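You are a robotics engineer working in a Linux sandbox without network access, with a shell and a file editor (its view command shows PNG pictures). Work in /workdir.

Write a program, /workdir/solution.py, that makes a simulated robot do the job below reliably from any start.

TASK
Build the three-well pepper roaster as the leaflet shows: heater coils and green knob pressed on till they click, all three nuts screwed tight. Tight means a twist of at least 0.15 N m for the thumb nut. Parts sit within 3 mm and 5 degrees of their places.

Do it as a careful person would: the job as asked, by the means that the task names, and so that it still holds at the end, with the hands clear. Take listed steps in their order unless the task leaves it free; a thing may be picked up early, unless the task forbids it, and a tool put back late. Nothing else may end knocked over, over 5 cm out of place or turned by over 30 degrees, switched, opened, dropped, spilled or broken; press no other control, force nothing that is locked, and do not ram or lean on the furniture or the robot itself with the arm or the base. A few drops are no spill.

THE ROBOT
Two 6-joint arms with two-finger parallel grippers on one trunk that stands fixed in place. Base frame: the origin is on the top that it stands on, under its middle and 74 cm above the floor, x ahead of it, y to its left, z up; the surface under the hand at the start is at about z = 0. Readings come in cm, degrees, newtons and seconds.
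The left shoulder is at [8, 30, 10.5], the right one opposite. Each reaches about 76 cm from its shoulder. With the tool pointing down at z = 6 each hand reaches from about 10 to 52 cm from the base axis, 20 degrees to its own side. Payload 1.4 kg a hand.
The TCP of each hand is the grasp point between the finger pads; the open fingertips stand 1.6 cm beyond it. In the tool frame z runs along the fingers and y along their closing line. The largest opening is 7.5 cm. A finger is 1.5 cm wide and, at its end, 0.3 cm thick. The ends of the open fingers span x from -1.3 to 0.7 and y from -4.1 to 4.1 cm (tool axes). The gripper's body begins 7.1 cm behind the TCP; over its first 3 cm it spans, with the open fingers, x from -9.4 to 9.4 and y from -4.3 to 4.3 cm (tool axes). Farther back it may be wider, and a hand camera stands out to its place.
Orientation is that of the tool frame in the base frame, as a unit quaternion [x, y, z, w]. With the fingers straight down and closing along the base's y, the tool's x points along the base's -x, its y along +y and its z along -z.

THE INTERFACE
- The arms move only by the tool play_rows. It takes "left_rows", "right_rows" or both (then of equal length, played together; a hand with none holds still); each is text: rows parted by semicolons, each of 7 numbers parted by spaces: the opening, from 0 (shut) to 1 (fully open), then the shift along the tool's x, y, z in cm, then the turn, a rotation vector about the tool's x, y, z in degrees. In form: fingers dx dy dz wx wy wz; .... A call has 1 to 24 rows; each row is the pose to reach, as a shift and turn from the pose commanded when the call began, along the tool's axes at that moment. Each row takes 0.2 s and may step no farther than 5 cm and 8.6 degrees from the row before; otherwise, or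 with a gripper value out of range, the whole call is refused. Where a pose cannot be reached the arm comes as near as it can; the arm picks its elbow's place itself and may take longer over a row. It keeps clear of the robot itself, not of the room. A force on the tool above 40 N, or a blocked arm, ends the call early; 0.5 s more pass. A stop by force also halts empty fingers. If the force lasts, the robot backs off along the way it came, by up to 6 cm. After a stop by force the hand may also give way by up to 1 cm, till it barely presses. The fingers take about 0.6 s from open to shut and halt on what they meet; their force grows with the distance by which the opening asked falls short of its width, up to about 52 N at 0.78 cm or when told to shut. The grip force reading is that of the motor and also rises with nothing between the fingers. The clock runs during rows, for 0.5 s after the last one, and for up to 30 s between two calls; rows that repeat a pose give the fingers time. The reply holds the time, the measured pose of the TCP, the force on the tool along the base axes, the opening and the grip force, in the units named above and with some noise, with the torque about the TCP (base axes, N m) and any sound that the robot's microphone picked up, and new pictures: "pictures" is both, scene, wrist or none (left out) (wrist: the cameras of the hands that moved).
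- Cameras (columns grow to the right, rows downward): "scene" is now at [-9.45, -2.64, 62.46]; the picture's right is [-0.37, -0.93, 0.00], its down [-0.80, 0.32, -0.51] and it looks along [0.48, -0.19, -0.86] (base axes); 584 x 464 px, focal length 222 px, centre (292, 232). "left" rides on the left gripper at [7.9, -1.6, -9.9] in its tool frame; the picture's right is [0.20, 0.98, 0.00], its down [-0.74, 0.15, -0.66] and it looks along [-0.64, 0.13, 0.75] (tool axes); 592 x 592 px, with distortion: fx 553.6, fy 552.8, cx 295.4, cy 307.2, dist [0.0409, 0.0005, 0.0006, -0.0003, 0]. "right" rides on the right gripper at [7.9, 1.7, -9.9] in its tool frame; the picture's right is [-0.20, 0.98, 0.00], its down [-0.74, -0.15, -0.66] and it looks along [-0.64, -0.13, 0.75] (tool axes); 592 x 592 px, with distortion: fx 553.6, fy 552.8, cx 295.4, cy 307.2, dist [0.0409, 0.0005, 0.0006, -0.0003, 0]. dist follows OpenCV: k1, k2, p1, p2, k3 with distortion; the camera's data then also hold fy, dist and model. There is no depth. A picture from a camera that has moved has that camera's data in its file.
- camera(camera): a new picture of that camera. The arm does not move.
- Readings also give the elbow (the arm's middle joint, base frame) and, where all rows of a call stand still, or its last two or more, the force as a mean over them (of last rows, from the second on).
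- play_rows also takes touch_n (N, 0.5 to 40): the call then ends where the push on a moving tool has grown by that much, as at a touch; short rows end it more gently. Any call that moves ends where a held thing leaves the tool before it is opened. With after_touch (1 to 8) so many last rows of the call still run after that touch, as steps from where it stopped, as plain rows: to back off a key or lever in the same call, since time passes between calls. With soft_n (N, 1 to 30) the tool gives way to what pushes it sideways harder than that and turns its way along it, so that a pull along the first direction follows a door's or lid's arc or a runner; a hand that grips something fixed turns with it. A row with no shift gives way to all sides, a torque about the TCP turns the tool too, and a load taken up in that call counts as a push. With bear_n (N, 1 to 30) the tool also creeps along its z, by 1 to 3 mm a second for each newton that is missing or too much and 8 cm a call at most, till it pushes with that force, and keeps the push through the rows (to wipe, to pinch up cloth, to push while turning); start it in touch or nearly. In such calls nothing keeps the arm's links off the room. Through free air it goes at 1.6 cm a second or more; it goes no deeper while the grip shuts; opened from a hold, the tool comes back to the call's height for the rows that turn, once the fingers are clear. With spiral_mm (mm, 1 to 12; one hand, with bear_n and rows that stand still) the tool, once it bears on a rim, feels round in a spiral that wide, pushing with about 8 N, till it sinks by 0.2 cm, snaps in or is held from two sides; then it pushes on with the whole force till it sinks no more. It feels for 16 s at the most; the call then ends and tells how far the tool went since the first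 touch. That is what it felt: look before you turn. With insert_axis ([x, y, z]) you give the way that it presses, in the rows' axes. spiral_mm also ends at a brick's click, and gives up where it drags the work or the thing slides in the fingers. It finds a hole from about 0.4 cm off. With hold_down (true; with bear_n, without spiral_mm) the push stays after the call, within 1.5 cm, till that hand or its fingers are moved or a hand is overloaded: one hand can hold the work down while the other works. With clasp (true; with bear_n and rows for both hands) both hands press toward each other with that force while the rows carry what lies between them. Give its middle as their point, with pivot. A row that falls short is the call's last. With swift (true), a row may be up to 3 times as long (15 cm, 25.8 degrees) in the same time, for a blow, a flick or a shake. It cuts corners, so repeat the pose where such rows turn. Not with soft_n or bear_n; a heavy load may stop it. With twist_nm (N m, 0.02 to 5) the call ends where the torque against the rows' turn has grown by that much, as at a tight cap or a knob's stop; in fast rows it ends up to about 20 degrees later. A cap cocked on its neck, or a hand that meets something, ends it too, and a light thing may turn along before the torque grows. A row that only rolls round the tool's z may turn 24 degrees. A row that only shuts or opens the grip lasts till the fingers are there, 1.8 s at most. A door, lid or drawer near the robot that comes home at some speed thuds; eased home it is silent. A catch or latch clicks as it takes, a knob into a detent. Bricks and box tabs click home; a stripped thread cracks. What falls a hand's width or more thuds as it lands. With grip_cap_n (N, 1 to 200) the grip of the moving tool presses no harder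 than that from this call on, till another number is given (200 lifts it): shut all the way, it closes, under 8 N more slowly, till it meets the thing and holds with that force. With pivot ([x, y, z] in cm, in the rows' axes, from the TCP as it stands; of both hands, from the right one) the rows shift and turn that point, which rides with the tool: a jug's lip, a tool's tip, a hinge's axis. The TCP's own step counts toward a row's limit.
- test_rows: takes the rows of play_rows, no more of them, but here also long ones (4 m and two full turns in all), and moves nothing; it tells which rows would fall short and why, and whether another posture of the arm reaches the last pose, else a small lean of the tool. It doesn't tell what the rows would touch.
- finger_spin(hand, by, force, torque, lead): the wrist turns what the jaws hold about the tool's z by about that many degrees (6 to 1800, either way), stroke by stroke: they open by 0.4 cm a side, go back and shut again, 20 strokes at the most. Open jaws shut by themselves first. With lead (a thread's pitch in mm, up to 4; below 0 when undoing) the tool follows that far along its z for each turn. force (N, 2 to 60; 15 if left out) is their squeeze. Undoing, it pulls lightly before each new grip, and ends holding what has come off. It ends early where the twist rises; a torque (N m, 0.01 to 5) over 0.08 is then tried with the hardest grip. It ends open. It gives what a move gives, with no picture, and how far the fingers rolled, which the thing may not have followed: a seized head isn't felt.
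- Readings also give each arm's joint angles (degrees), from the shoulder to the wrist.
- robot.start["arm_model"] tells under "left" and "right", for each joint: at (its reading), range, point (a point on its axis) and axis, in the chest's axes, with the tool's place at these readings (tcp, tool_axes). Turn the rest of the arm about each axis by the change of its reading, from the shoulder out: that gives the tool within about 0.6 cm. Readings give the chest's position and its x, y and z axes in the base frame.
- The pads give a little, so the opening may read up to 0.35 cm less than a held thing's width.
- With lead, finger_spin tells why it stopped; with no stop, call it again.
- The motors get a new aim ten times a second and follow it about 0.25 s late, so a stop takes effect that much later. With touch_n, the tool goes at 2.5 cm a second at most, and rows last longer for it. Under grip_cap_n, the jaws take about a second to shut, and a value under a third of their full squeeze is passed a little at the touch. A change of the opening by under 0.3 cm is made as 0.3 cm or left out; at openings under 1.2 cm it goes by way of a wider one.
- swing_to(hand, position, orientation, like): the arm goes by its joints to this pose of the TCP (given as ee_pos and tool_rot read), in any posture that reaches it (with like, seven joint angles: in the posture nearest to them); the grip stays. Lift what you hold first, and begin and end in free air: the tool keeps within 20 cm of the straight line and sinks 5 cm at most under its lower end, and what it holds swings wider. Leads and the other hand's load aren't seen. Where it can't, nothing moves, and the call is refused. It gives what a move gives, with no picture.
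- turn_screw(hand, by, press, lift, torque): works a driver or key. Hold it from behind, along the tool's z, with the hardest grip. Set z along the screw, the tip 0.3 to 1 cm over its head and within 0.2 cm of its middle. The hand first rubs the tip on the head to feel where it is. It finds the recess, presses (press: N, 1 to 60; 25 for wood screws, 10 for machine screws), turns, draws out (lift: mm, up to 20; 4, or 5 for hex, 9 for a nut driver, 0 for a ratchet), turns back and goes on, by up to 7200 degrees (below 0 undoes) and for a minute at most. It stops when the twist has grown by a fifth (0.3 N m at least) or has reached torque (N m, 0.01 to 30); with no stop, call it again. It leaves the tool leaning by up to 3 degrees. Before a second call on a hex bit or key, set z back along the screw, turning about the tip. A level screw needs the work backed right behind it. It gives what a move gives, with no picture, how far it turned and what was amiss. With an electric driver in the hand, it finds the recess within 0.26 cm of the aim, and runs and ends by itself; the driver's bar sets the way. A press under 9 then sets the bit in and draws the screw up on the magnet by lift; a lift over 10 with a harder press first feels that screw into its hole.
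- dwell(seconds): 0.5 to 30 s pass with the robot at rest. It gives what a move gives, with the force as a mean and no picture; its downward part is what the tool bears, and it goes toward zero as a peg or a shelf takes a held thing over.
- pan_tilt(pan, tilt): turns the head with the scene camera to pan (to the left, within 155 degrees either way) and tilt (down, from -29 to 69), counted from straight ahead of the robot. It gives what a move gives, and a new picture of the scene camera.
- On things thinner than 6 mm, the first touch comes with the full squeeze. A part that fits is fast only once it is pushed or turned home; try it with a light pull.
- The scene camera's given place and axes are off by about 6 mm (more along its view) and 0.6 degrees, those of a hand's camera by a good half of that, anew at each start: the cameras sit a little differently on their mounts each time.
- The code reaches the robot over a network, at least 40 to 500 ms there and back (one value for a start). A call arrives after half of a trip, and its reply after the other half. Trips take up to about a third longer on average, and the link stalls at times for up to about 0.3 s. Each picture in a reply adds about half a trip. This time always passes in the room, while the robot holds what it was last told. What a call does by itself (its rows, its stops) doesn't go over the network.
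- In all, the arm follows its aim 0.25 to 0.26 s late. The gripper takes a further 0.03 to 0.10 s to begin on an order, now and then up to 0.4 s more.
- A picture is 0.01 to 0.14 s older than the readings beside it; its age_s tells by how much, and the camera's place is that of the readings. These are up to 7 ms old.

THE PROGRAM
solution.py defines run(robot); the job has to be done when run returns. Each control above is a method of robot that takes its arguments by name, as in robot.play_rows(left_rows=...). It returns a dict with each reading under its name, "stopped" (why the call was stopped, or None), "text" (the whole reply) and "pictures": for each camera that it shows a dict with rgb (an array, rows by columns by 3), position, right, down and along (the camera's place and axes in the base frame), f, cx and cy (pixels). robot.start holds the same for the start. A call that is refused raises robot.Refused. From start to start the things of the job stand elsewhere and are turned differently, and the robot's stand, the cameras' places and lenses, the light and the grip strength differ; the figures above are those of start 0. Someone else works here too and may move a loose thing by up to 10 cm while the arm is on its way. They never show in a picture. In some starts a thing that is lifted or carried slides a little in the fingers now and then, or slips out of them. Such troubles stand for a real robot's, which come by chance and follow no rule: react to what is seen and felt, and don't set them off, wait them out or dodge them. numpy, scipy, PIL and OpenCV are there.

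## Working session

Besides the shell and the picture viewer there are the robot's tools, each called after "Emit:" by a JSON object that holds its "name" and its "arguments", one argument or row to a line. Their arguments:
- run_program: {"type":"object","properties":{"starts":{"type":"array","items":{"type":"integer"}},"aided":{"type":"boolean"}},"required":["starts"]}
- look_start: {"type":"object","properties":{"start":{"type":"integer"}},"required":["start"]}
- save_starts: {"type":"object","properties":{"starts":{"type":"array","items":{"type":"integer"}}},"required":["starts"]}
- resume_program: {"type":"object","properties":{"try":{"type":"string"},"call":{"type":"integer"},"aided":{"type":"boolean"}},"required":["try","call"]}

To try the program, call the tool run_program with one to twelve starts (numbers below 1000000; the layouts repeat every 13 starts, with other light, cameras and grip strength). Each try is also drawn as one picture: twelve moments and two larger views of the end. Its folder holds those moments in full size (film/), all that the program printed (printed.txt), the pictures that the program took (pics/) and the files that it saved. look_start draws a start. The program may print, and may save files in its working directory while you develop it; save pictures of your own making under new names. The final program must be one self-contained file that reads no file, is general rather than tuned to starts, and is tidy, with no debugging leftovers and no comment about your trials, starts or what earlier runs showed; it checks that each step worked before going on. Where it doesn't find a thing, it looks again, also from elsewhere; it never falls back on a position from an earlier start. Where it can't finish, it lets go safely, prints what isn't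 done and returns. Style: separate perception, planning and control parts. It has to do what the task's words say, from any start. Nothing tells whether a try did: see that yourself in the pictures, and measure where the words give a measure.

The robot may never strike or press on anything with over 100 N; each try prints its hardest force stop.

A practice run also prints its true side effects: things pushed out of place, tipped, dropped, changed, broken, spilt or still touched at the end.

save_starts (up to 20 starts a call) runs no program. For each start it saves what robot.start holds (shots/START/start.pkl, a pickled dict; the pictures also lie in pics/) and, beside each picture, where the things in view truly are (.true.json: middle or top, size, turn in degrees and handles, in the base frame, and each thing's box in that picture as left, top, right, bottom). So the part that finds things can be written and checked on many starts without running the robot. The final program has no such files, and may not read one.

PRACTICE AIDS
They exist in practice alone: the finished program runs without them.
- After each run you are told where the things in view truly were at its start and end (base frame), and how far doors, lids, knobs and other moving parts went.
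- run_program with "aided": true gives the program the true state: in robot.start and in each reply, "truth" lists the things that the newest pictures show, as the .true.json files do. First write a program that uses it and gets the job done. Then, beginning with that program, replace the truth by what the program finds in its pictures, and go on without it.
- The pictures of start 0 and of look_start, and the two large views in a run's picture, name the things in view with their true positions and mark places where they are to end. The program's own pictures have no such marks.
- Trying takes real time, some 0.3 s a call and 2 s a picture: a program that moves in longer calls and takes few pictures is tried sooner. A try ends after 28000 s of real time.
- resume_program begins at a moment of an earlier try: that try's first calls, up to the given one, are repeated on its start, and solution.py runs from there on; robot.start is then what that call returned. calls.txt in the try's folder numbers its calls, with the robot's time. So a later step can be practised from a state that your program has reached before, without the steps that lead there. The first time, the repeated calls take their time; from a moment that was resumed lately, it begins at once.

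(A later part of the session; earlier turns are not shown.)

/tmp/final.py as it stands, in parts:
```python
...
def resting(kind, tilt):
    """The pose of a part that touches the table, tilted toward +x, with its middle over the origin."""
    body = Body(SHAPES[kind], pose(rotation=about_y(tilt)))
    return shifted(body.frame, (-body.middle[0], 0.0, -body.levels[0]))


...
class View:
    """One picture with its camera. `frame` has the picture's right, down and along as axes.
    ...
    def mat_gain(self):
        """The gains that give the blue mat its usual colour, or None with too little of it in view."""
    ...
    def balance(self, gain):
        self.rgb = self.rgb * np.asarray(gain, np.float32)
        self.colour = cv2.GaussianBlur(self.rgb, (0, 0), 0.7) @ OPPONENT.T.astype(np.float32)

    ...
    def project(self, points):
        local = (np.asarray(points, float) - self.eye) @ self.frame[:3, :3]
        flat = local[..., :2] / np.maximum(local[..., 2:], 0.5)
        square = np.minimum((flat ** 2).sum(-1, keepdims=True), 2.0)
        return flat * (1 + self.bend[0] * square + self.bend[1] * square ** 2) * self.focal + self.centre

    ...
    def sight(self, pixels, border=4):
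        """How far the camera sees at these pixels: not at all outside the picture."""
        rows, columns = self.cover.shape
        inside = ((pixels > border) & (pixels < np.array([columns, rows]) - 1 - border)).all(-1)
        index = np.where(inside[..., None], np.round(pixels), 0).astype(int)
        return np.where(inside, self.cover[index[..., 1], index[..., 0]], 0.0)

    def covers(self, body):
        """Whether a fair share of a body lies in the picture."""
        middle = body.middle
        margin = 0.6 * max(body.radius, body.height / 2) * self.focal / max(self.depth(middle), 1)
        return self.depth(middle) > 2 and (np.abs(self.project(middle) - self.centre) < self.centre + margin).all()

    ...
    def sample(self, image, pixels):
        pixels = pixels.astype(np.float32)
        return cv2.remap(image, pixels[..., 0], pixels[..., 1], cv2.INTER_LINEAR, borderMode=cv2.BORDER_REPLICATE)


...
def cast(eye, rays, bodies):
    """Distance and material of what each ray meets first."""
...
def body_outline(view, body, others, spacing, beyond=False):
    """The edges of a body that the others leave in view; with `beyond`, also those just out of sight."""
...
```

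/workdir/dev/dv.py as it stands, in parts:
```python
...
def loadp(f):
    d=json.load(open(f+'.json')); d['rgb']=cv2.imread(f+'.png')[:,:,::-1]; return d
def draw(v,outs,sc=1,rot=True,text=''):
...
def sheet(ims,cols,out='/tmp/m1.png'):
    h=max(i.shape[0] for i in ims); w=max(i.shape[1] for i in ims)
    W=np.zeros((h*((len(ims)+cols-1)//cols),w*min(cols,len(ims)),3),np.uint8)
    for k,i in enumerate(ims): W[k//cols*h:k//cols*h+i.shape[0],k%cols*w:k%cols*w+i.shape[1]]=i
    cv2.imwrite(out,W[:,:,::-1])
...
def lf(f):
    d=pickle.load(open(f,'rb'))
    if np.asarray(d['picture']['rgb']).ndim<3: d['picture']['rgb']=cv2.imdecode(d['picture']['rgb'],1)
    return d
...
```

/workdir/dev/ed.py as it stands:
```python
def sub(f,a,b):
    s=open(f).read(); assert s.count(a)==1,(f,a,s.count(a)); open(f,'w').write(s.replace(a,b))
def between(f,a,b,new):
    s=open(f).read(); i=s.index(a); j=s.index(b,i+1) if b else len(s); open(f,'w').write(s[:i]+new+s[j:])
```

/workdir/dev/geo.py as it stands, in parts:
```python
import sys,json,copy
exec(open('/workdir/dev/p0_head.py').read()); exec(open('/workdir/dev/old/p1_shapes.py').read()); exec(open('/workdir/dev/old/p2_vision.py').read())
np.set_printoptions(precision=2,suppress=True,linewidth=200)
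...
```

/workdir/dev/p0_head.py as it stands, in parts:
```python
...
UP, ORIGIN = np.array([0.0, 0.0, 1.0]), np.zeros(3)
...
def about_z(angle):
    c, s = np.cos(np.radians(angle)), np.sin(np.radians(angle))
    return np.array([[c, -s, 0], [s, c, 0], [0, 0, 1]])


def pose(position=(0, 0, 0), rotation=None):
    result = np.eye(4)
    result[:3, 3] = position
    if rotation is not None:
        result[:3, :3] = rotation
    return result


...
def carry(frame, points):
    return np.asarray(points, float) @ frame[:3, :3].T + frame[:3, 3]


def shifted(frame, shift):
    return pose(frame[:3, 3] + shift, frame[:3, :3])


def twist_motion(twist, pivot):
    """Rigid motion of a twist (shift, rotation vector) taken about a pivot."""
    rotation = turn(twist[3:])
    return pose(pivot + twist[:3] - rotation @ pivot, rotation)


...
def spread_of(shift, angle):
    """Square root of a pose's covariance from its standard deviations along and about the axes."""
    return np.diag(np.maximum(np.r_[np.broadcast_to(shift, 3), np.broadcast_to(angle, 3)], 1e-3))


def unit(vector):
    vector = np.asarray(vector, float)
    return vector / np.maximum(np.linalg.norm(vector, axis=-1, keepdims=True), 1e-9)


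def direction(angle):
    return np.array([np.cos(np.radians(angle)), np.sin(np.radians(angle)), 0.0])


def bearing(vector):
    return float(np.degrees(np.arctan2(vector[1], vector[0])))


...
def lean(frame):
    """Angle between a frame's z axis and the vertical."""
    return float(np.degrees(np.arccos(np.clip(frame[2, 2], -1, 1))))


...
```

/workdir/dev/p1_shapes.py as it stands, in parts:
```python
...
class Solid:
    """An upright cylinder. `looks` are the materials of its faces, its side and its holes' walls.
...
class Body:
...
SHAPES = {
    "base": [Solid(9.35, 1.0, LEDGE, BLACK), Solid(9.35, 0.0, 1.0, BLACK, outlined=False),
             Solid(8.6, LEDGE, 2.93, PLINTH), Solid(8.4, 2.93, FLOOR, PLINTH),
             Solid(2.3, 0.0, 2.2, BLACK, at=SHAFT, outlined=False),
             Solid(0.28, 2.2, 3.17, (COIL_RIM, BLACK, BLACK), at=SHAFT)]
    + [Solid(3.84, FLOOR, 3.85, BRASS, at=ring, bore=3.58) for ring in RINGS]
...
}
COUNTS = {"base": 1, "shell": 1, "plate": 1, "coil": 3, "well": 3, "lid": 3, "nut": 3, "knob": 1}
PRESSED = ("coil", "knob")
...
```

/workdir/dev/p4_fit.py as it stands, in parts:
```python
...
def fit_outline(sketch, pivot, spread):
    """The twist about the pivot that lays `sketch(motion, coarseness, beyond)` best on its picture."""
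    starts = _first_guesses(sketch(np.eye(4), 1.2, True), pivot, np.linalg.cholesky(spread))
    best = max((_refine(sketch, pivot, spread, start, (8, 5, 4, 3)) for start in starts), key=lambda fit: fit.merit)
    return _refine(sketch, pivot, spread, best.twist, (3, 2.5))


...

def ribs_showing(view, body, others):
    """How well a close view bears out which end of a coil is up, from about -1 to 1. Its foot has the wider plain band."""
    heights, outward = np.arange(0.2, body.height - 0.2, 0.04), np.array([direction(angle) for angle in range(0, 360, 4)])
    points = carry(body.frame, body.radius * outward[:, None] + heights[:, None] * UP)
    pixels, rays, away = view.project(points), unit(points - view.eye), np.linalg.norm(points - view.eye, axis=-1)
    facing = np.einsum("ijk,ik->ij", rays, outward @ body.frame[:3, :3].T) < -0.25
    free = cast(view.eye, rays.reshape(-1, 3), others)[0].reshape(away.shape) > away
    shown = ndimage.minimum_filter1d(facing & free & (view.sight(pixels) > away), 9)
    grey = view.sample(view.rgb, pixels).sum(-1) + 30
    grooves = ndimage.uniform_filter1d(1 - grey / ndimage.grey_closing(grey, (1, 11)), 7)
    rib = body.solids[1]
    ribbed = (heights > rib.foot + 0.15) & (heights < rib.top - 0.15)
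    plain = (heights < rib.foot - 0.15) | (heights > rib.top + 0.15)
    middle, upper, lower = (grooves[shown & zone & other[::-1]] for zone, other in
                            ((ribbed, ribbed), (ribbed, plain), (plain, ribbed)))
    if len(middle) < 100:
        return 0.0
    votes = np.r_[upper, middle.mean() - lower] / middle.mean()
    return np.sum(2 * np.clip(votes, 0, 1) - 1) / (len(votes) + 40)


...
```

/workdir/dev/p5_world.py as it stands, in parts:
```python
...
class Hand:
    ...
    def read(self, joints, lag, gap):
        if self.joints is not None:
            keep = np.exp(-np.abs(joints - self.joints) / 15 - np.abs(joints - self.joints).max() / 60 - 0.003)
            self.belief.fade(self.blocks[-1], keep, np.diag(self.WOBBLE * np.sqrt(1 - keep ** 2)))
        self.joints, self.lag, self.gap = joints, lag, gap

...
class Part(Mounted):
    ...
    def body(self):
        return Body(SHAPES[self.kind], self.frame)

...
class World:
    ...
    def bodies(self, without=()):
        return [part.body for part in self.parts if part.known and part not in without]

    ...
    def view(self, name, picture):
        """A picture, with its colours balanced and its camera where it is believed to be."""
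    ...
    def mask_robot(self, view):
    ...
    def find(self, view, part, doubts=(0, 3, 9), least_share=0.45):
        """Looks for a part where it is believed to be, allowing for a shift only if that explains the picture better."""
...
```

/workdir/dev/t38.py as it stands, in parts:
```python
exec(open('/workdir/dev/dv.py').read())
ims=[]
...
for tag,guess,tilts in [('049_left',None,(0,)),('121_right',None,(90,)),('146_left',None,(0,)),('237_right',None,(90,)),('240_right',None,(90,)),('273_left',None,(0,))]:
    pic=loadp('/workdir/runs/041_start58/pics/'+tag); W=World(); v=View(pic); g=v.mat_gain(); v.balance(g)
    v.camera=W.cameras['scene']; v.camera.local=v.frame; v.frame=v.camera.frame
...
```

View /tmp/m1.png

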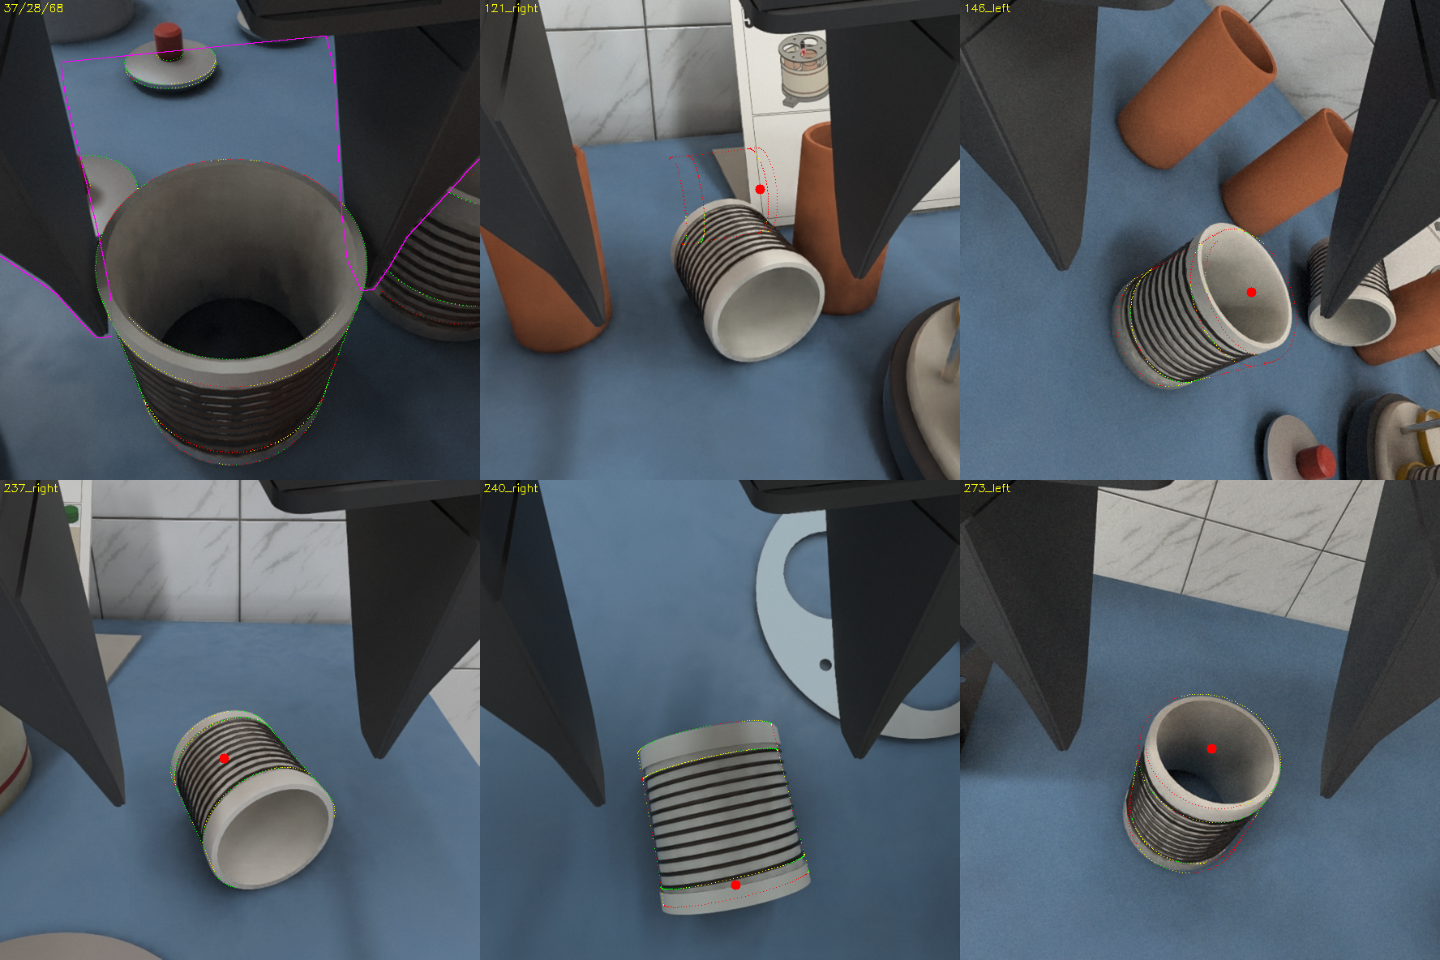

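```bash
cd /workdir/dev; sed -n 112,263p p3_vision.py; sed -n 1,80p p4_fit.py; sed -n 85,153p p5_world.py
```

```text
    """Where rays enter and leave an endless upright cylinder."""
    ox, oy = origin[0] - x, origin[1] - y
    a = rays[:, 0] ** 2 + rays[:, 1] ** 2 + 1e-12
    b = ox * rays[:, 0] + oy * rays[:, 1]
    square = b * b - a * (ox * ox + oy * oy - radius * radius)
    root = np.sqrt(np.maximum(square, 0))
    return np.where(square > 0, (-b - root) / a, np.inf), np.where(square > 0, (-b + root) / a, -np.inf)


def cast(eye, rays, bodies):
    """Distance and material of what each ray meets first."""
    distance = np.where(rays[:, 2] < -1e-3, -eye[2] / np.minimum(rays[:, 2], -1e-3), 1e3)
    ground = eye + rays * distance[:, None]
    material = np.where((rays[:, 2] < -1e-3) & (ground[:, 0] < MAT_REACH), MAT, UNKNOWN)
    distance = distance + 3.0
    for body in bodies:
        origin = carry(inverse(body.frame), eye)
        local = rays @ body.frame[:3, :3]
        slope = np.where(np.abs(local[:, 2]) < 1e-9, 1e-9, local[:, 2])
        for solid in body.solids:
            looks = solid.looks if abs(body.frame[2, 2]) > 0.85 else solid.lying
            enter, leave = _inside_cylinder(origin, local, solid.x, solid.y, solid.radius)
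            low, high = (solid.foot - origin[2]) / slope, (solid.top - origin[2]) / slope
            face = np.minimum(low, high)
            hit, last = np.maximum(enter, face), np.minimum(leave, np.maximum(low, high))
            look = np.where(enter > face, looks[1], looks[0])
            for x, y, radius in solid.holes:
                enter, leave = _inside_cylinder(origin, local, x, y, radius)
                through = (enter < hit) & (hit < leave)
                hit, look = np.where(through, leave, hit), np.where(through, looks[2], look)
            nearer = (hit < last) & (hit > 0) & (hit < distance)
            distance, material = np.where(nearer, hit, distance), np.where(nearer, look, material)
    return distance, material


def _outline_points(view, body, spacing):
    """Points, tangents and roughness along a body's rims and silhouettes, about `spacing` pixels apart."""
    origin = carry(inverse(body.frame), view.eye)
    points, tangents, roughness = [], [], []
    for solid in body.solids:
        if not solid.outlined:
            continue
        offset = origin - [solid.x, solid.y, (solid.foot + solid.top) / 2]
        step = spacing * max(np.linalg.norm(offset) - solid.radius / 2, 4.0) / view.focal[0]
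        circles = [(solid.x, solid.y, solid.radius + 0.002)] + [(x, y, r - 0.002) for x, y, r in solid.holes]
        for x, y, radius in circles:
            angles = np.linspace(0, 2 * np.pi, max(10, int(2 * np.pi * radius / step)), endpoint=False)
            for height in (solid.foot + 0.002, solid.top + 0.002):
                points.append(np.c_[x + radius * np.cos(angles), y + radius * np.sin(angles), 0 * angles + height])
                tangents.append(np.c_[-np.sin(angles), np.cos(angles), 0 * angles])
        away = np.hypot(offset[0], offset[1])
        if away > solid.radius * 1.05:
            count = max(1, int((solid.top - solid.foot) / step))
            heights = solid.foot + (np.arange(count) + 0.5) / count * (solid.top - solid.foot)
            for side in (-1, 1):
                angle = np.arctan2(offset[1], offset[0]) + side * np.arccos(solid.radius / away)
                foot = np.array([solid.x, solid.y]) + (solid.radius + 0.002) * np.array([np.cos(angle), np.sin(angle)])
                points.append(np.c_[np.tile(foot, (count, 1)), heights])
                tangents.append(np.tile(UP, (count, 1)))
        roughness += [solid.rough] * (sum(map(len, points)) - len(roughness))
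    return carry(body.frame, np.vstack(points)), np.vstack(tangents) @ body.frame[:3, :3].T, np.array(roughness)


class Outline:
    """The edges that something should show in a view, with the change of colour across each.

    `stress` is how much brightness and the two measures of hue count.
    """

    def __init__(self, view, points, normals, contrast, unsure, roughness=0.0, stress=1.0):
        self.view, self.points, self.normals, self.unsure, self.stress = view, points, normals, unsure, stress
        contrast = contrast * stress
        self.pixels, self.contrast = view.project(points), unit(contrast)
        self.away = np.linalg.norm(points - view.eye, axis=1)[:, None]
        self.slack = np.hypot(1.0, roughness * view.focal[0] / self.away[:, 0])
        self.expected = np.where(unsure, 30.0, np.linalg.norm(contrast, axis=1))

    def __len__(self):
        return len(self.points)

    def strength(self, change):
        """How well changes of colour (edge, position, channel) agree with the expected ones."""
        change = change * self.stress
        along = (change * self.contrast[:, None]).sum(-1)
        size = np.linalg.norm(change, axis=-1)
        agreeing = np.maximum(along, 0) ** 3 / (size ** 2 + 1e-6)
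        return np.where(self.unsure[:, None], 0.6 * size, agreeing)

    def search(self, reach):
        """Offset along each normal to the best edge in the picture, and a weight for it."""
        steps = np.arange(-reach - 1.5, reach + 1.6, 0.5)
        spots = self.pixels[:, None] + steps[None, :, None] * self.normals[:, None]
        along = np.c_[self.normals[:, 1], -self.normals[:, 0]][:, None]
        colours = sum(self.view.sample(self.view.colour, spots + k * along) for k in (-1.5, 0, 1.5)) / 3
        strength = self.strength(colours[:, 4:] - colours[:, :-4]) * (self.view.sight(spots[:, 2:-2], 1) > self.away)
        steps = steps[2:-2]
        peak = (strength[:, 1:-1] >= strength[:, :-2]) & (strength[:, 1:-1] > strength[:, 2:])
        merit = np.tanh(strength[:, 1:-1] / (0.25 * self.expected[:, None] + 5))
        best = np.argmax(peak * merit * np.exp(-0.5 * (steps[1:-1] / (0.8 * reach)) ** 2), axis=1)
        index = np.arange(len(best))
        before, at, after = (strength[index, best + k] for k in range(3))
        offset = steps[best + 1] + 0.25 * (before - after) / np.minimum(before - 2 * at + after, -1e-6)
        weight = peak[index, best] * np.clip((at - 3.0) / (0.12 * self.expected + 4), 0, 1)
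        return np.where(weight > 0, offset, 0.0), weight * np.where(self.unsure, 0.5, 1.0)

    def slopes(self, pivot):
        """Pixels that each edge moves along its normal for each component of a twist about the pivot."""
        pull = np.stack([((self.view.project(self.points + 0.01 * axis) - self.pixels) * self.normals).sum(1)
                         for axis in np.eye(3)], 1) / 0.01
        return np.c_[pull, np.radians(np.cross(self.points - pivot, pull))]


def _normals(view, points, tangents):
    along = unit(view.project(points + 0.01 * tangents) - view.project(points))
    return np.c_[-along[:, 1], along[:, 0]]


def body_outline(view, body, others, spacing, beyond=False):
    """The edges of a body that the others leave in view; with `beyond`, also those just out of sight."""
    points, tangents, roughness = _outline_points(view, body, spacing)
    pixels = view.project(points)
    away = np.linalg.norm(points - view.eye, axis=1)
    keep = (np.abs(pixels - view.centre) < view.centre + 60).all(-1) if beyond else view.sight(pixels) > away
    keep &= view.depth(points) > 2
    points, tangents, roughness, pixels, away = (found[keep] for found in (points, tangents, roughness, pixels, away))
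    normals = _normals(view, points, tangents)
    rays = np.vstack([unit(points - view.eye), view.rays(pixels - 1.2 * normals), view.rays(pixels + 1.2 * normals)])
    distance, material = (found.reshape(3, -1) for found in cast(view.eye, rays, [body] + others))
    sight = view.sight(pixels)
    material = np.where((sight > away) & (sight < distance), BLACK, material)
    contrast = (LOOKS[material[2]] - LOOKS[material[1]]) @ OPPONENT.T
    unsure = SHINY[material[1]] | SHINY[material[2]]
    keep = ((distance[0] > away - 0.06) & (material[1] != material[2])
            & (unsure | (np.linalg.norm(contrast, axis=1) > 14)))
    stress = BY_HUE if GREEN in body.solids[0].looks else 1.0
    return Outline(view, points[keep], normals[keep], contrast[keep], unsure[keep], roughness[keep], stress)


def finger_outline(view, blocks, spacing):
    """The silhouette of the dark fingers' ends."""
    edges = [(block[level, k], block[level + 1, k]) for block in blocks for level in range(3) for k in range(4)]
    edges += [(block[0, k], block[0, k - 1]) for block in blocks for k in range(4)]
    counts = [1 + int(40 * np.linalg.norm(end - start) / spacing) for start, end in edges]
    points = np.vstack([np.linspace(*edge, count + 2)[1:-1] for edge, count in zip(edges, counts)])
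    normals = _normals(view, points, np.repeat([unit(end - start) for start, end in edges], counts, axis=0))
    mask, pixels = view.silhouette(blocks).astype(np.float32), view.project(points)
    step = (view.sample(mask, (pixels - 2.5 * normals)[None]) - view.sample(mask, (pixels + 2.5 * normals)[None]))[0]
    keep = (np.abs(step) > 0.8) & (view.sight(pixels) > 0)
    contrast = step[keep, None] * ((LOOKS[MAT] - LOOKS[BLACK]) @ OPPONENT.T * (1, 0.5, 0.5))
    return Outline(view, points[keep], normals[keep], contrast, np.zeros(keep.sum(), bool))


EDGE_NOISE = 2.0


class Fit:
    """Result of laying an outline on a picture: the twist found, its covariance, and the share of edges seen."""

    def __init__(self, twist, spread, share=0.0, count=0.0, merit=-1e3):
        self.twist, self.spread, self.share, self.count, self.merit = twist, spread, share, count, merit


def _first_guesses(outline, pivot, root, count=3):
    """Slides the outline over the picture, the three ways in which it is least certain, and keeps the best twists."""
    if len(outline) < 8:
        return [np.zeros(6)]
    view, pick = outline.view, np.linspace(0, len(outline) - 1, min(len(outline), 200)).astype(int)
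    points, pixels = outline.points[pick], outline.pixels[pick]
    flow = 100 * np.stack([view.project(carry(twist_motion(0.01 * column, pivot), points)) - pixels
                           for column in root.T], -1)
    _, sizes, ways = np.linalg.svd(flow.reshape(-1, 6) / np.sqrt(len(pick)), full_matrices=False)
    if sizes[0] < 2.5:
        return [np.zeros(6)]
    steps = [min(int(2.6 * size / 3.0), 24) if size > 2 else 0 for size in sizes[:3]]
    steps[2] = min(steps[2], max(2, 1000 // (1 + steps[0] * steps[1])))
    axes = [np.linspace(-2.6, 2.6, 2 * count + 1) if count else np.zeros(1) for count in steps]
    grid = np.stack(np.meshgrid(*axes, indexing="ij"), -1)
    draws = grid.reshape(-1, 3) @ ways[:3]
    spots = pixels[:, None] + (flow @ draws.T).transpose(0, 2, 1)
    soft = cv2.GaussianBlur(view.colour, (0, 0), 1.6)
    step = 2.8 * outline.normals[pick][:, None]
    change = view.sample(soft, spots + step) - view.sample(soft, spots - step)
    outline.contrast, outline.unsure = outline.contrast[pick], outline.unsure[pick]
    merit = np.tanh(outline.strength(change) / (0.4 * outline.expected[pick, None] + 6)) - 0.15
    merit = merit * (view.sight(spots) > outline.away[pick]) * np.where(outline.unsure, 0.4, 1.0)[:, None]
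    merit = ndimage.gaussian_filter(merit.sum(0).reshape(grid.shape[:3]), (0.6, 0.6, 0)) * np.exp(-0.03 * (grid ** 2).sum(-1))
    peaks = np.flatnonzero(merit == ndimage.maximum_filter(merit, 3))
    peaks = peaks[np.argsort(-merit.ravel()[peaks])][:count]
    return [root @ draws[k] for k in peaks if merit.ravel()[k] >= 0.6 * merit.max()] or [np.zeros(6)]


def _refine(sketch, pivot, spread, twist, reaches):
    """Gauss-Newton steps that draw the outline onto the picture's edges, against the prior."""
    prior = np.linalg.inv(spread)
    for reach in reaches:
        outline = sketch(twist_motion(twist, pivot), 1.0 if reach < 4 else 1.4, False)
        if not len(outline):
            return Fit(twist, spread)
        offsets, weights = outline.search(reach + outline.slack.mean() - 1)
        offsets, slopes = offsets / outline.slack, outline.slopes(pivot + twist[:3]) / outline.slack[:, None]
        step = np.zeros(6)
        for scale in np.geomspace(reach, max(0.3 * reach, 0.8), 5):
            trust = weights / (1 + ((offsets - slopes @ step) / scale) ** 2) ** 2 / (EDGE_NOISE * max(scale, 1.0)) ** 2
            normal = slopes.T @ (trust[:, None] * slopes) + prior
            step = np.linalg.solve(normal, slopes.T @ (trust * offsets) - prior @ twist)
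        twist = np.r_[twist[:3] + step[:3], turn_vector(turn(step[3:]) @ turn(twist[3:]))]
    due = np.where(outline.unsure, 0.5, 1.0).sum()
    seen = (weights * np.exp(-0.5 * ((offsets - slopes @ step) / 1.2) ** 2)).sum()
    return Fit(twist, np.linalg.inv(normal), seen / due, seen, seen - 0.25 * due - 0.5 * twist @ prior @ twist)


def fit_outline(sketch, pivot, spread):
    """The twist about the pivot that lays `sketch(motion, coarseness, beyond)` best on its picture."""
    starts = _first_guesses(sketch(np.eye(4), 1.2, True), pivot, np.linalg.cholesky(spread))
    best = max((_refine(sketch, pivot, spread, start, (8, 5, 4, 3)) for start in starts), key=lambda fit: fit.merit)
    return _refine(sketch, pivot, spread, best.twist, (3, 2.5))


# ======================================================================================
# Perception: searching a picture for a part that stands anywhere on the table
# ======================================================================================
TABLE_X, TABLE_Y = (1.0, 60.0), (-85.0, 62.0)
UNSEEN, FAINT = 0.3, (UNKNOWN, STEEL, SHADE, BRASS_SIDE, SOCKET)


def table_grid(step):
    return np.stack(np.meshgrid(np.arange(*TABLE_X, step), np.arange(*TABLE_Y, step), [0.0], indexing="ij"), -1)[:, :, 0]


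def _tone(rgb):
    """Two measures of hue and one of brightness."""
    logs = np.log(rgb + 10.0)

    @property
    def true_joints(self):
        return self.joints + self.errors(self.joints, self.lag)

    @property
    def frame(self):
        return self.footing @ tool_pose(self.side, self.true_joints)

    def slopes(self, pivot):
        result, twists = self.stand.slopes(pivot), joint_twists(self.side, self.joints, pivot)
        for block, cause in zip(self.blocks, self._causes(self.joints, self.lag)):
            result[:, block] += twists * cause
        return result


class Part(Mounted):
    """A part on the table, in a hand or on the base. `play` is how it may shift unseen where it is now.

    It is `seated` once it sits on its `seat`, and `fast` once it needs no more pressing or turning.
    It is `suspect` as long as it may have fallen over unseen. `width` is what lay between the fingers when it was taken.
    """

    def __init__(self, belief, kind):
        super().__init__(belief, None, np.eye(4), spread_of(0, 0))
        self.kind, self.known, self.suspect, self.play = kind, False, False, spread_of(0, 0)
        self.seat, self.seated, self.fast = None, False, False
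        self.width, self.taken_from, self.failed_grasps, self.awkward_places = 0.0, None, [], []

    @property
    def place(self):
        return self.frame[:3, 3]

    @property
    def body(self):
        return Body(SHAPES[self.kind], self.frame)

    @property
    def fallen(self):
        return lean(self.frame) > 60

    @property
    def tilts(self):
        """The tilts at which it may rest on the table."""
        return (0, *FALLEN.get(self.kind, ())) if self.suspect else (0,)

    def rest_at(self, frame, doubt):
        """Takes the part to rest on the table near this pose."""
        tilt = min((*self.tilts, 180), key=lambda tilt: abs(tilt - lean(frame)))
        rest, turning = resting(self.kind, tilt), 1.5 if tilt % 180 else float(self.kind in PERIOD)
        spot = pose(Body(SHAPES[self.kind], frame).middle * (1, 1, 0), about_z(bearing(frame[:3, 2 if tilt % 180 else 0])))
        to_own = frame_twists(inverse(rest), ORIGIN)
        self.mount(None, spot @ rest, to_own @ spread_of((doubt, doubt, 0.01), (0.03, 0.03, 8.0 * turning)))
        self.known, self.play = True, to_own @ spread_of((0.1, 0.1, 0), (0, 0, 0.6 * turning))

    def ride(self, hand, relative):
        """Takes the part to be held. It can slide along the pads and swivel between them."""
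        self.play = frame_twists(inverse(relative), ORIGIN) @ spread_of((0.07, 0.025, 0.07), (0.35, 0.9, 0.35))
        self.play[5] *= 1.0 if self.kind in PERIOD else 0.01
        self.mount(hand, relative, 1.5 * self.play)
        self.suspect = False

    def sit_on(self, base, local):
        self.play = spread_of(0.06, (0.4, 0.4, 0.4 * (self.kind in PERIOD)))
        self.mount(base, local, self.play)


SPOTS, BACK_ROW = table_grid(2.0) + 0.7 * UP, np.arange(*TABLE_Y)
```

```bash
cd /workdir/dev; grep -n "def spread_of" -A4 p*.py; python - <<'E'
from ed import *
sub('p1_shapes.py','''COUNTS = {''','''# What is alike in a coil either way up.
PLAIN_COIL = [Solid(3.49, 0.07, 7.36, (COIL_RIM, COIL_RIM, COIL_INSIDE), bore=3.14, rough=0.04),
              Solid(3.491, 1.15, 6.25, COIL_SIDE, bore=3.3, outlined=False)]
COUNTS = {''')
between('p4_fit.py','def ribs_showing','    pixels, rays, away = view.project(points), unit(points - view.eye)','''def ribs_showing(view, body, others):
    """How well a close view bears out which end of a coil is which, from -1 to 1. Its foot has the wider plain band.

    The coil is first placed by its ends alone, since the ribs would draw a wrong guess along with them.
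    """
    def sketch(motion, coarseness, beyond):
        return body_outline(view, Body(PLAIN_COIL, motion @ body.frame), others, 4 * coarseness, beyond)
    frame = twist_motion(fit_outline(sketch, body.middle, spread_of(0.5, 1.5) ** 2).twist, body.middle) @ body.frame
    heights, outward = np.arange(0.2, body.height - 0.2, 0.04), np.array([direction(angle) for angle in range(0, 360, 4)])
    points = carry(frame, body.radius * outward[:, None] + heights[:, None] * UP)
''')
sub('p4_fit.py','outward @ body.frame[:3, :3].T) < -0.25','outward @ frame[:3, :3].T) < -0.25')
E
cat > t37.py <<'E'
exec(open('/workdir/dev/dv.py').read())
from multiprocessing import Pool
def one(f):
    out=[]
    try:
        d=lf(f); W=d['world']
        W.__dict__.setdefault('refuted',[])
        v=W.view(d['name'],d['picture']); W.mask_robot(v)
        for p in W.parts:
            if p.kind=='coil' and p.known and v.covers(p.body) and np.linalg.norm(p.body.middle-v.eye)<33 and not p.fast:
                if np.linalg.norm(v.project(p.body.middle)-v.centre)>260 and p.carrier is None: continue
                if not W.find(v,p,least_share=0.35).good: continue
                o=W.bodies([p]); b=p.body
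                way=unit(np.cross(UP,np.cross(b.middle-v.eye,UP))) if not p.fallen else b.frame[:3,2]
                sc=[ribs_showing(v,b,o)]+[-ribs_showing(v,Body(b.solids,shifted(b.upended,s*way)),o) for s in(-0.8,0.8)]
                out.append((f.split('runs/')[1],round(float(np.linalg.norm(b.middle-v.eye))),round(float(lean(p.frame))),type(p.carrier).__name__[0],[round(float(x),2) for x in sc]))
    except Exception as e: out.append((f,repr(e)))
    return out
fs=[f for pat in sys.argv[1:] for f in sorted(glob.glob('/workdir/runs/'+pat+'/v*_[lr]*.pkl')) if int(os.path.basename(f)[1:].split('_')[0])<150]
with Pool(2) as P: R=[x for o in P.map(one,fs[::2]) for x in o]
pickle.dump(R,open('/tmp/ribs.pkl','wb'))
E=[r for r in R if len(r)==2]; R=[r for r in R if len(r)>2]; print(len(fs),len(R),E[:3])
a=np.array([r[4] for r in R])
for k in range(3): print('hist',np.histogram(a[:,k],[-1,-.5,-.3,-.1,-1e-6,1e-6,.1,.3,.5,1])[0])
for r in sorted(R,key=lambda r:min(r[4]))[:20]:
    if min(r[4])<0: print(r)
E
time python t37.py '039_*' '037_start[23]*'; python t38.py
```

```text
p0_head.py:84:def spread_of(shift, angle):
p0_head.py-85-    """Square root of a pose's covariance from its standard deviations along and about the axes."""
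p0_head.py-86-    return np.diag(np.maximum(np.r_[np.broadcast_to(shift, 3), np.broadcast_to(angle, 3)], 1e-3))
p0_head.py-87-
p0_head.py-88-
658 214 []
hist [  0   0   0   0  47   0   4  43 120]
hist [  0   0   0   1  47   0   7  48 111]
hist [  0   0   0   1  47   0   9  57 100]
('037_start36/v092_right.pkl', 22, 0, 'N', [0.14, -0.01, -0.03])
[32.89  3.32  0.  ] 0.5368794410940302 [32.63  3.96  0.  ]
[31.42 -6.45  0.  ] 0.5335027641510165 [31.43 -6.46  0.  ]
049_left False [26.67 27.78  3.7 ] axis [0. 0. 1.] toward cam 0.7 ribs 0.55 -0.46 shading keeps True
121_right False [53.89 -4.89  3.5 ] axis [-0. -1.  0.] toward cam -0.2 ribs 0.11 -0.16 shading keeps False
146_left False [27.44 12.22  3.7 ] axis [0. 0. 1.] toward cam 0.7 ribs 0.55 -0.49 shading keeps True
237_right True [ 36.39 -62.78   3.5 ] axis [0.92 0.39 0.  ] toward cam -0.7 ribs 0.04 0.11 shading keeps True
240_right True [ 37.64 -61.96   3.5 ] axis [ 0.92  0.4  -0.  ] toward cam 0.0 ribs 0.27 -0.14 shading keeps True
273_left False [21.22 27.    3.7 ] axis [0. 0. 1.] toward cam 0.9 ribs 0.14 0.06 shading keeps True
real	1m48.360s
user	3m20.696s
sys	0m10.870s
```

```bash
cd /workdir/dev; cat > t39.py <<'E'
exec(open('/workdir/dev/dv.py').read())
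ims=[]
def plainfit(v,frame,sp):
    mid=carry(frame,3.7*UP)
    f=fit_outline(lambda m,c,b: body_outline(v,Body(PLAIN_COIL,m@frame),[],4*c,b),mid,spread_of(*sp)**2)
    return twist_motion(f.twist,mid)@frame,f
for tag,fr in [('237_right',pose((36.39,-62.78,0),about_z(23))@resting('coil',90)),('240_right',pose((37.64,-61.96,0),about_z(23))@resting('coil',90)),('273_left',pose((21.22,27,0))),('049_left',pose((26.67,27.78,0)))]:
    pic=loadp('/workdir/runs/041_start58/pics/'+tag); v=View(pic); v.balance(v.mat_gain())
    for sp in((1,4),(1,4),(.5,2)): fr,f=plainfit(v,fr,sp)
    b=Body(SHAPES['coil'],fr); r=Body(b.solids,b.upended)
    print(tag,b.middle,'share %.2f'%f.share,'ribs %.2f %.2f'%(ribs_showing(v,b,[]),ribs_showing(v,r,[])))
    im=draw(v,[body_outline(v,Body(PLAIN_COIL,fr),[],3)],2,rot=False); c=(2*v.project(b.middle)).astype(int)
    ims.append(np.ascontiguousarray(np.pad(im,((240,240),(240,240),(0,0)))[c[1]:c[1]+480,c[0]:c[0]+480][::-1,::-1][:,60:420]))
    h=np.arange(-0.3,7.7,8/480); a0=bearing(fr[:3,:3].T@(v.eye-b.middle)); out=np.array([direction(a0+a) for a in np.linspace(-80,80,360)])
    u=v.sample(v.rgb,v.project(carry(fr,3.5*out[None]+h[::-1,None,None]*UP))).clip(0,255).astype(np.uint8).copy()
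    for z,cx in((0,0),(0.73,1),(1.6,2),(5.8,2),(6.67,1),(7.4,0)): cv2.line(u,(0,int((7.7-z)*60)),(40,int((7.7-z)*60)),[(255,0,0),(255,255,0),(0,255,0)][cx],2)
    ims.append(u)
sheet(ims[::2]+ims[1::2],4)
E
python t39.py
```

```text
237_right [ 36.82 -62.73   3.19] share 0.78 ribs 0.04 0.10
240_right [ 37.77 -62.     3.89] share 0.65 ribs 0.27 -0.14
273_left [21.27 27.46  3.08] share 0.89 ribs 0.12 0.09
049_left [27.1  27.79  3.32] share 0.73 ribs 0.54 -0.46
```

View /tmp/m1.png

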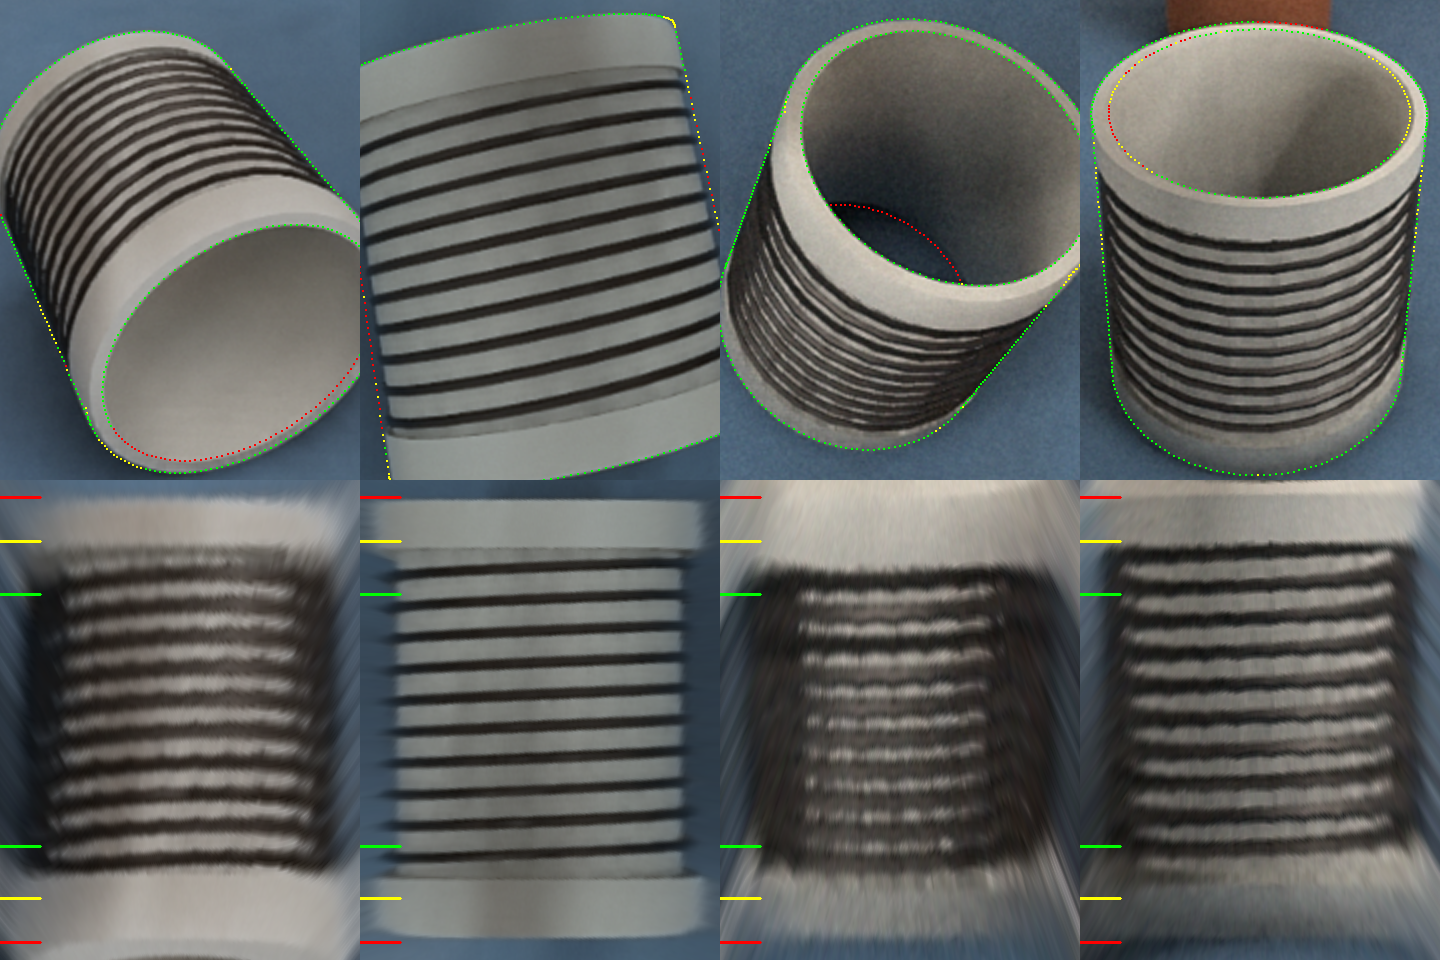

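```bash
cd /workdir/dev; python - <<'E'
from ed import *
between('p4_fit.py','def ribs_showing','def box_showing','''def collar_width(view, body, others):
    """The width of the plain collar at that end of a coil which faces the camera, or None if it does not show well.

    The coil is first placed by its ends alone, since the ribs would draw a wrong guess along with them.
    """
    def sketch(motion, coarseness, beyond):
        return body_outline(view, Body(PLAIN_COIL, motion @ frame), others, 4 * coarseness, beyond)
    frame = body.frame if body.frame[:3, 2] @ (view.eye - body.middle) > 0 else body.upended
    fit = fit_outline(sketch, body.middle, spread_of(0.5, 1.5) ** 2)
    frame = twist_motion(fit.twist, body.middle) @ frame
    depths, outward = np.arange(0.35, 1.8, 0.02), np.array([direction(angle) for angle in range(0, 360, 3)])
    points = carry(frame, body.radius * outward[:, None] + (body.height - depths[:, None]) * UP)
    pixels, rays, away = view.project(points), unit(points - view.eye), np.linalg.norm(points - view.eye, axis=-1)
    free = (cast(view.eye, rays.reshape(-1, 3), others)[0].reshape(away.shape) > away) & (view.sight(pixels) > away)
    shown = free.all(1) & (np.sum(rays[:, 0] * (outward @ frame[:3, :3].T), axis=1) < -0.25)
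    grey = view.sample(view.rgb, pixels).sum(-1)
    dark = (grey < 0.7 * grey[:, :10].mean(1, keepdims=True))[shown]
    if fit.share < 0.45 or dark.any(1).sum() < 12:
        return None
    return np.percentile(depths[dark.argmax(1)[dark.any(1)]], 25)


''')
E
cat > t37.py <<'E'
exec(open('/workdir/dev/dv.py').read())
from multiprocessing import Pool
def one(f):
    out=[]
    try:
        d=lf(f); W=d['world']
        W.__dict__.setdefault('refuted',[])
        v=W.view(d['name'],d['picture']); W.mask_robot(v)
        for p in W.parts:
            if p.kind=='coil' and p.known and v.covers(p.body) and np.linalg.norm(p.body.middle-v.eye)<38 and not p.fast:
                if np.linalg.norm(v.project(p.body.middle)-v.centre)>260 and p.carrier is None: continue
                if not W.find(v,p,least_share=0.35).good: continue
                o=W.bodies([p]); b=p.body
                way=unit(np.cross(UP,np.cross(b.middle-v.eye,UP))) if not p.fallen else b.frame[:3,2]
                sc=[collar_width(v,b,o)]+[collar_width(v,Body(b.solids,shifted(b.upended,s*way)),o) for s in(-0.6,0.6)]
                el=np.degrees(np.arcsin(b.frame[:3,2]@unit(v.eye-carry(b.frame,7.4*UP*(b.frame[:3,2]@(v.eye-b.middle)>0)))))
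                out.append((f.split('runs/')[1],round(float(np.linalg.norm(b.middle-v.eye))),round(float(lean(p.frame))),type(p.carrier).__name__[0],round(float(el)),[np.nan if x is None else round(float(x),2) for x in sc]))
    except Exception as e: out.append((f,repr(e)))
    return out
fs=[f for pat in sys.argv[1:] for f in sorted(glob.glob('/workdir/runs/'+pat+'/v*_[lr]*.pkl')) if int(os.path.basename(f)[1:].split('_')[0])<150]
with Pool(2) as P: R=[x for o in P.map(one,fs[::2]) for x in o]
pickle.dump(R,open('/tmp/ribs.pkl','wb'))
E=[r for r in R if len(r)==2]; R=[r for r in R if len(r)>2]; print(len(fs),len(R),E[:3])
a=np.array([r[5] for r in R]); bins=[0,.6,.7,.75,.8,.85,.9,.95,1,1.05,1.1,1.2,2]; print(bins)
for k in range(3): print('hist',np.histogram(a[:,k],bins)[0],np.isnan(a[:,k]).sum())
for r in R:
    if max(np.nan_to_num(r[5]))>0.95: print(r)
E
cat > t39.py <<'E'
exec(open('/workdir/dev/dv.py').read())
def plainfit(v,frame,sp):
    mid=carry(frame,3.7*UP)
    f=fit_outline(lambda m,c,b: body_outline(v,Body(PLAIN_COIL,m@frame),[],4*c,b),mid,spread_of(*sp)**2)
    return twist_motion(f.twist,mid)@frame,f
L=[('237_right',pose((36.39,-62.78,0),about_z(23))@resting('coil',90)),('240_right',pose((37.64,-61.96,0),about_z(23))@resting('coil',90)),('121_right',pose((42,-2.5,0),about_z(30))@resting('coil',90)),('049_left',pose((26.67,27.78,0)))]
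L+=[(t+'_left',pose((21.3,27.4,0))) for t in('273','275','278','282')]+[(t+'_left',pose((35.1,-13.5,z))) for t,z in(('297',4.2),('302',4.2),('330',4.2),('351',3.2))]
for tag,fr in L:
    pic=loadp('/workdir/runs/041_start58/pics/'+tag); v=View(pic); g=v.mat_gain(); v.balance(np.ones(3) if g is None else g)
    v.cover[cv2.erode((cv2.GaussianBlur(v.rgb,(0,0),2).max(2)<62).astype(np.uint8),np.ones((9,9)))>0]=0; v.cover=ndimage.minimum_filter(v.cover,13)
    for sp in((1.5,6),(1,4),(.5,2)): fr,f=plainfit(v,fr,sp)
    b=Body(SHAPES['coil'],fr); print(tag,b.middle,'share %.2f'%f.share,collar_width(v,b,[]))
E
python t39.py; time python t37.py '039_*' '037_start[23]*'
```

```text
237_right [ 36.81 -62.72   3.2 ] share 0.79 1.1300000000000008
240_right [ 37.77 -62.     3.89] share 0.65 1.0300000000000007
121_right [42.48 -3.81  4.62] share 0.16 None
049_left [27.1  27.8   3.32] share 0.72 0.7500000000000003
273_left [21.26 27.45  3.09] share 0.94 1.1700000000000008
275_left [21.73 27.43  3.15] share 0.92 None
278_left [21.91 27.46  3.22] share 0.94 1.300000000000001
282_left [22.1  27.46  3.28] share 0.80 1.365000000000001
297_left [ 35.5  -13.67   7.7 ] share 0.42 None
302_left [ 35.51 -13.71   7.98] share 0.42 None
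330_left [ 35.45 -12.87   7.87] share 0.48 None
351_left [ 35.11 -12.93   6.96] share 0.65 1.0700000000000007
658 220 []
[0, 0.6, 0.7, 0.75, 0.8, 0.85, 0.9, 0.95, 1, 1.05, 1.1, 1.2, 2]
hist [ 0  0 28 90 25  4  3  0  0  1  0  0] 69
hist [ 3  1 30 87 21  2  3  0  0  1  0  0] 72
hist [ 1  0 27 90 24  4  3  1  0  1  0  0] 69
('037_start28/v078_right.pkl', 15, 0, 'H', 51, [1.07, 1.05, 1.09])
real	1m43.767s
user	3m12.979s
sys	0m10.208s
```

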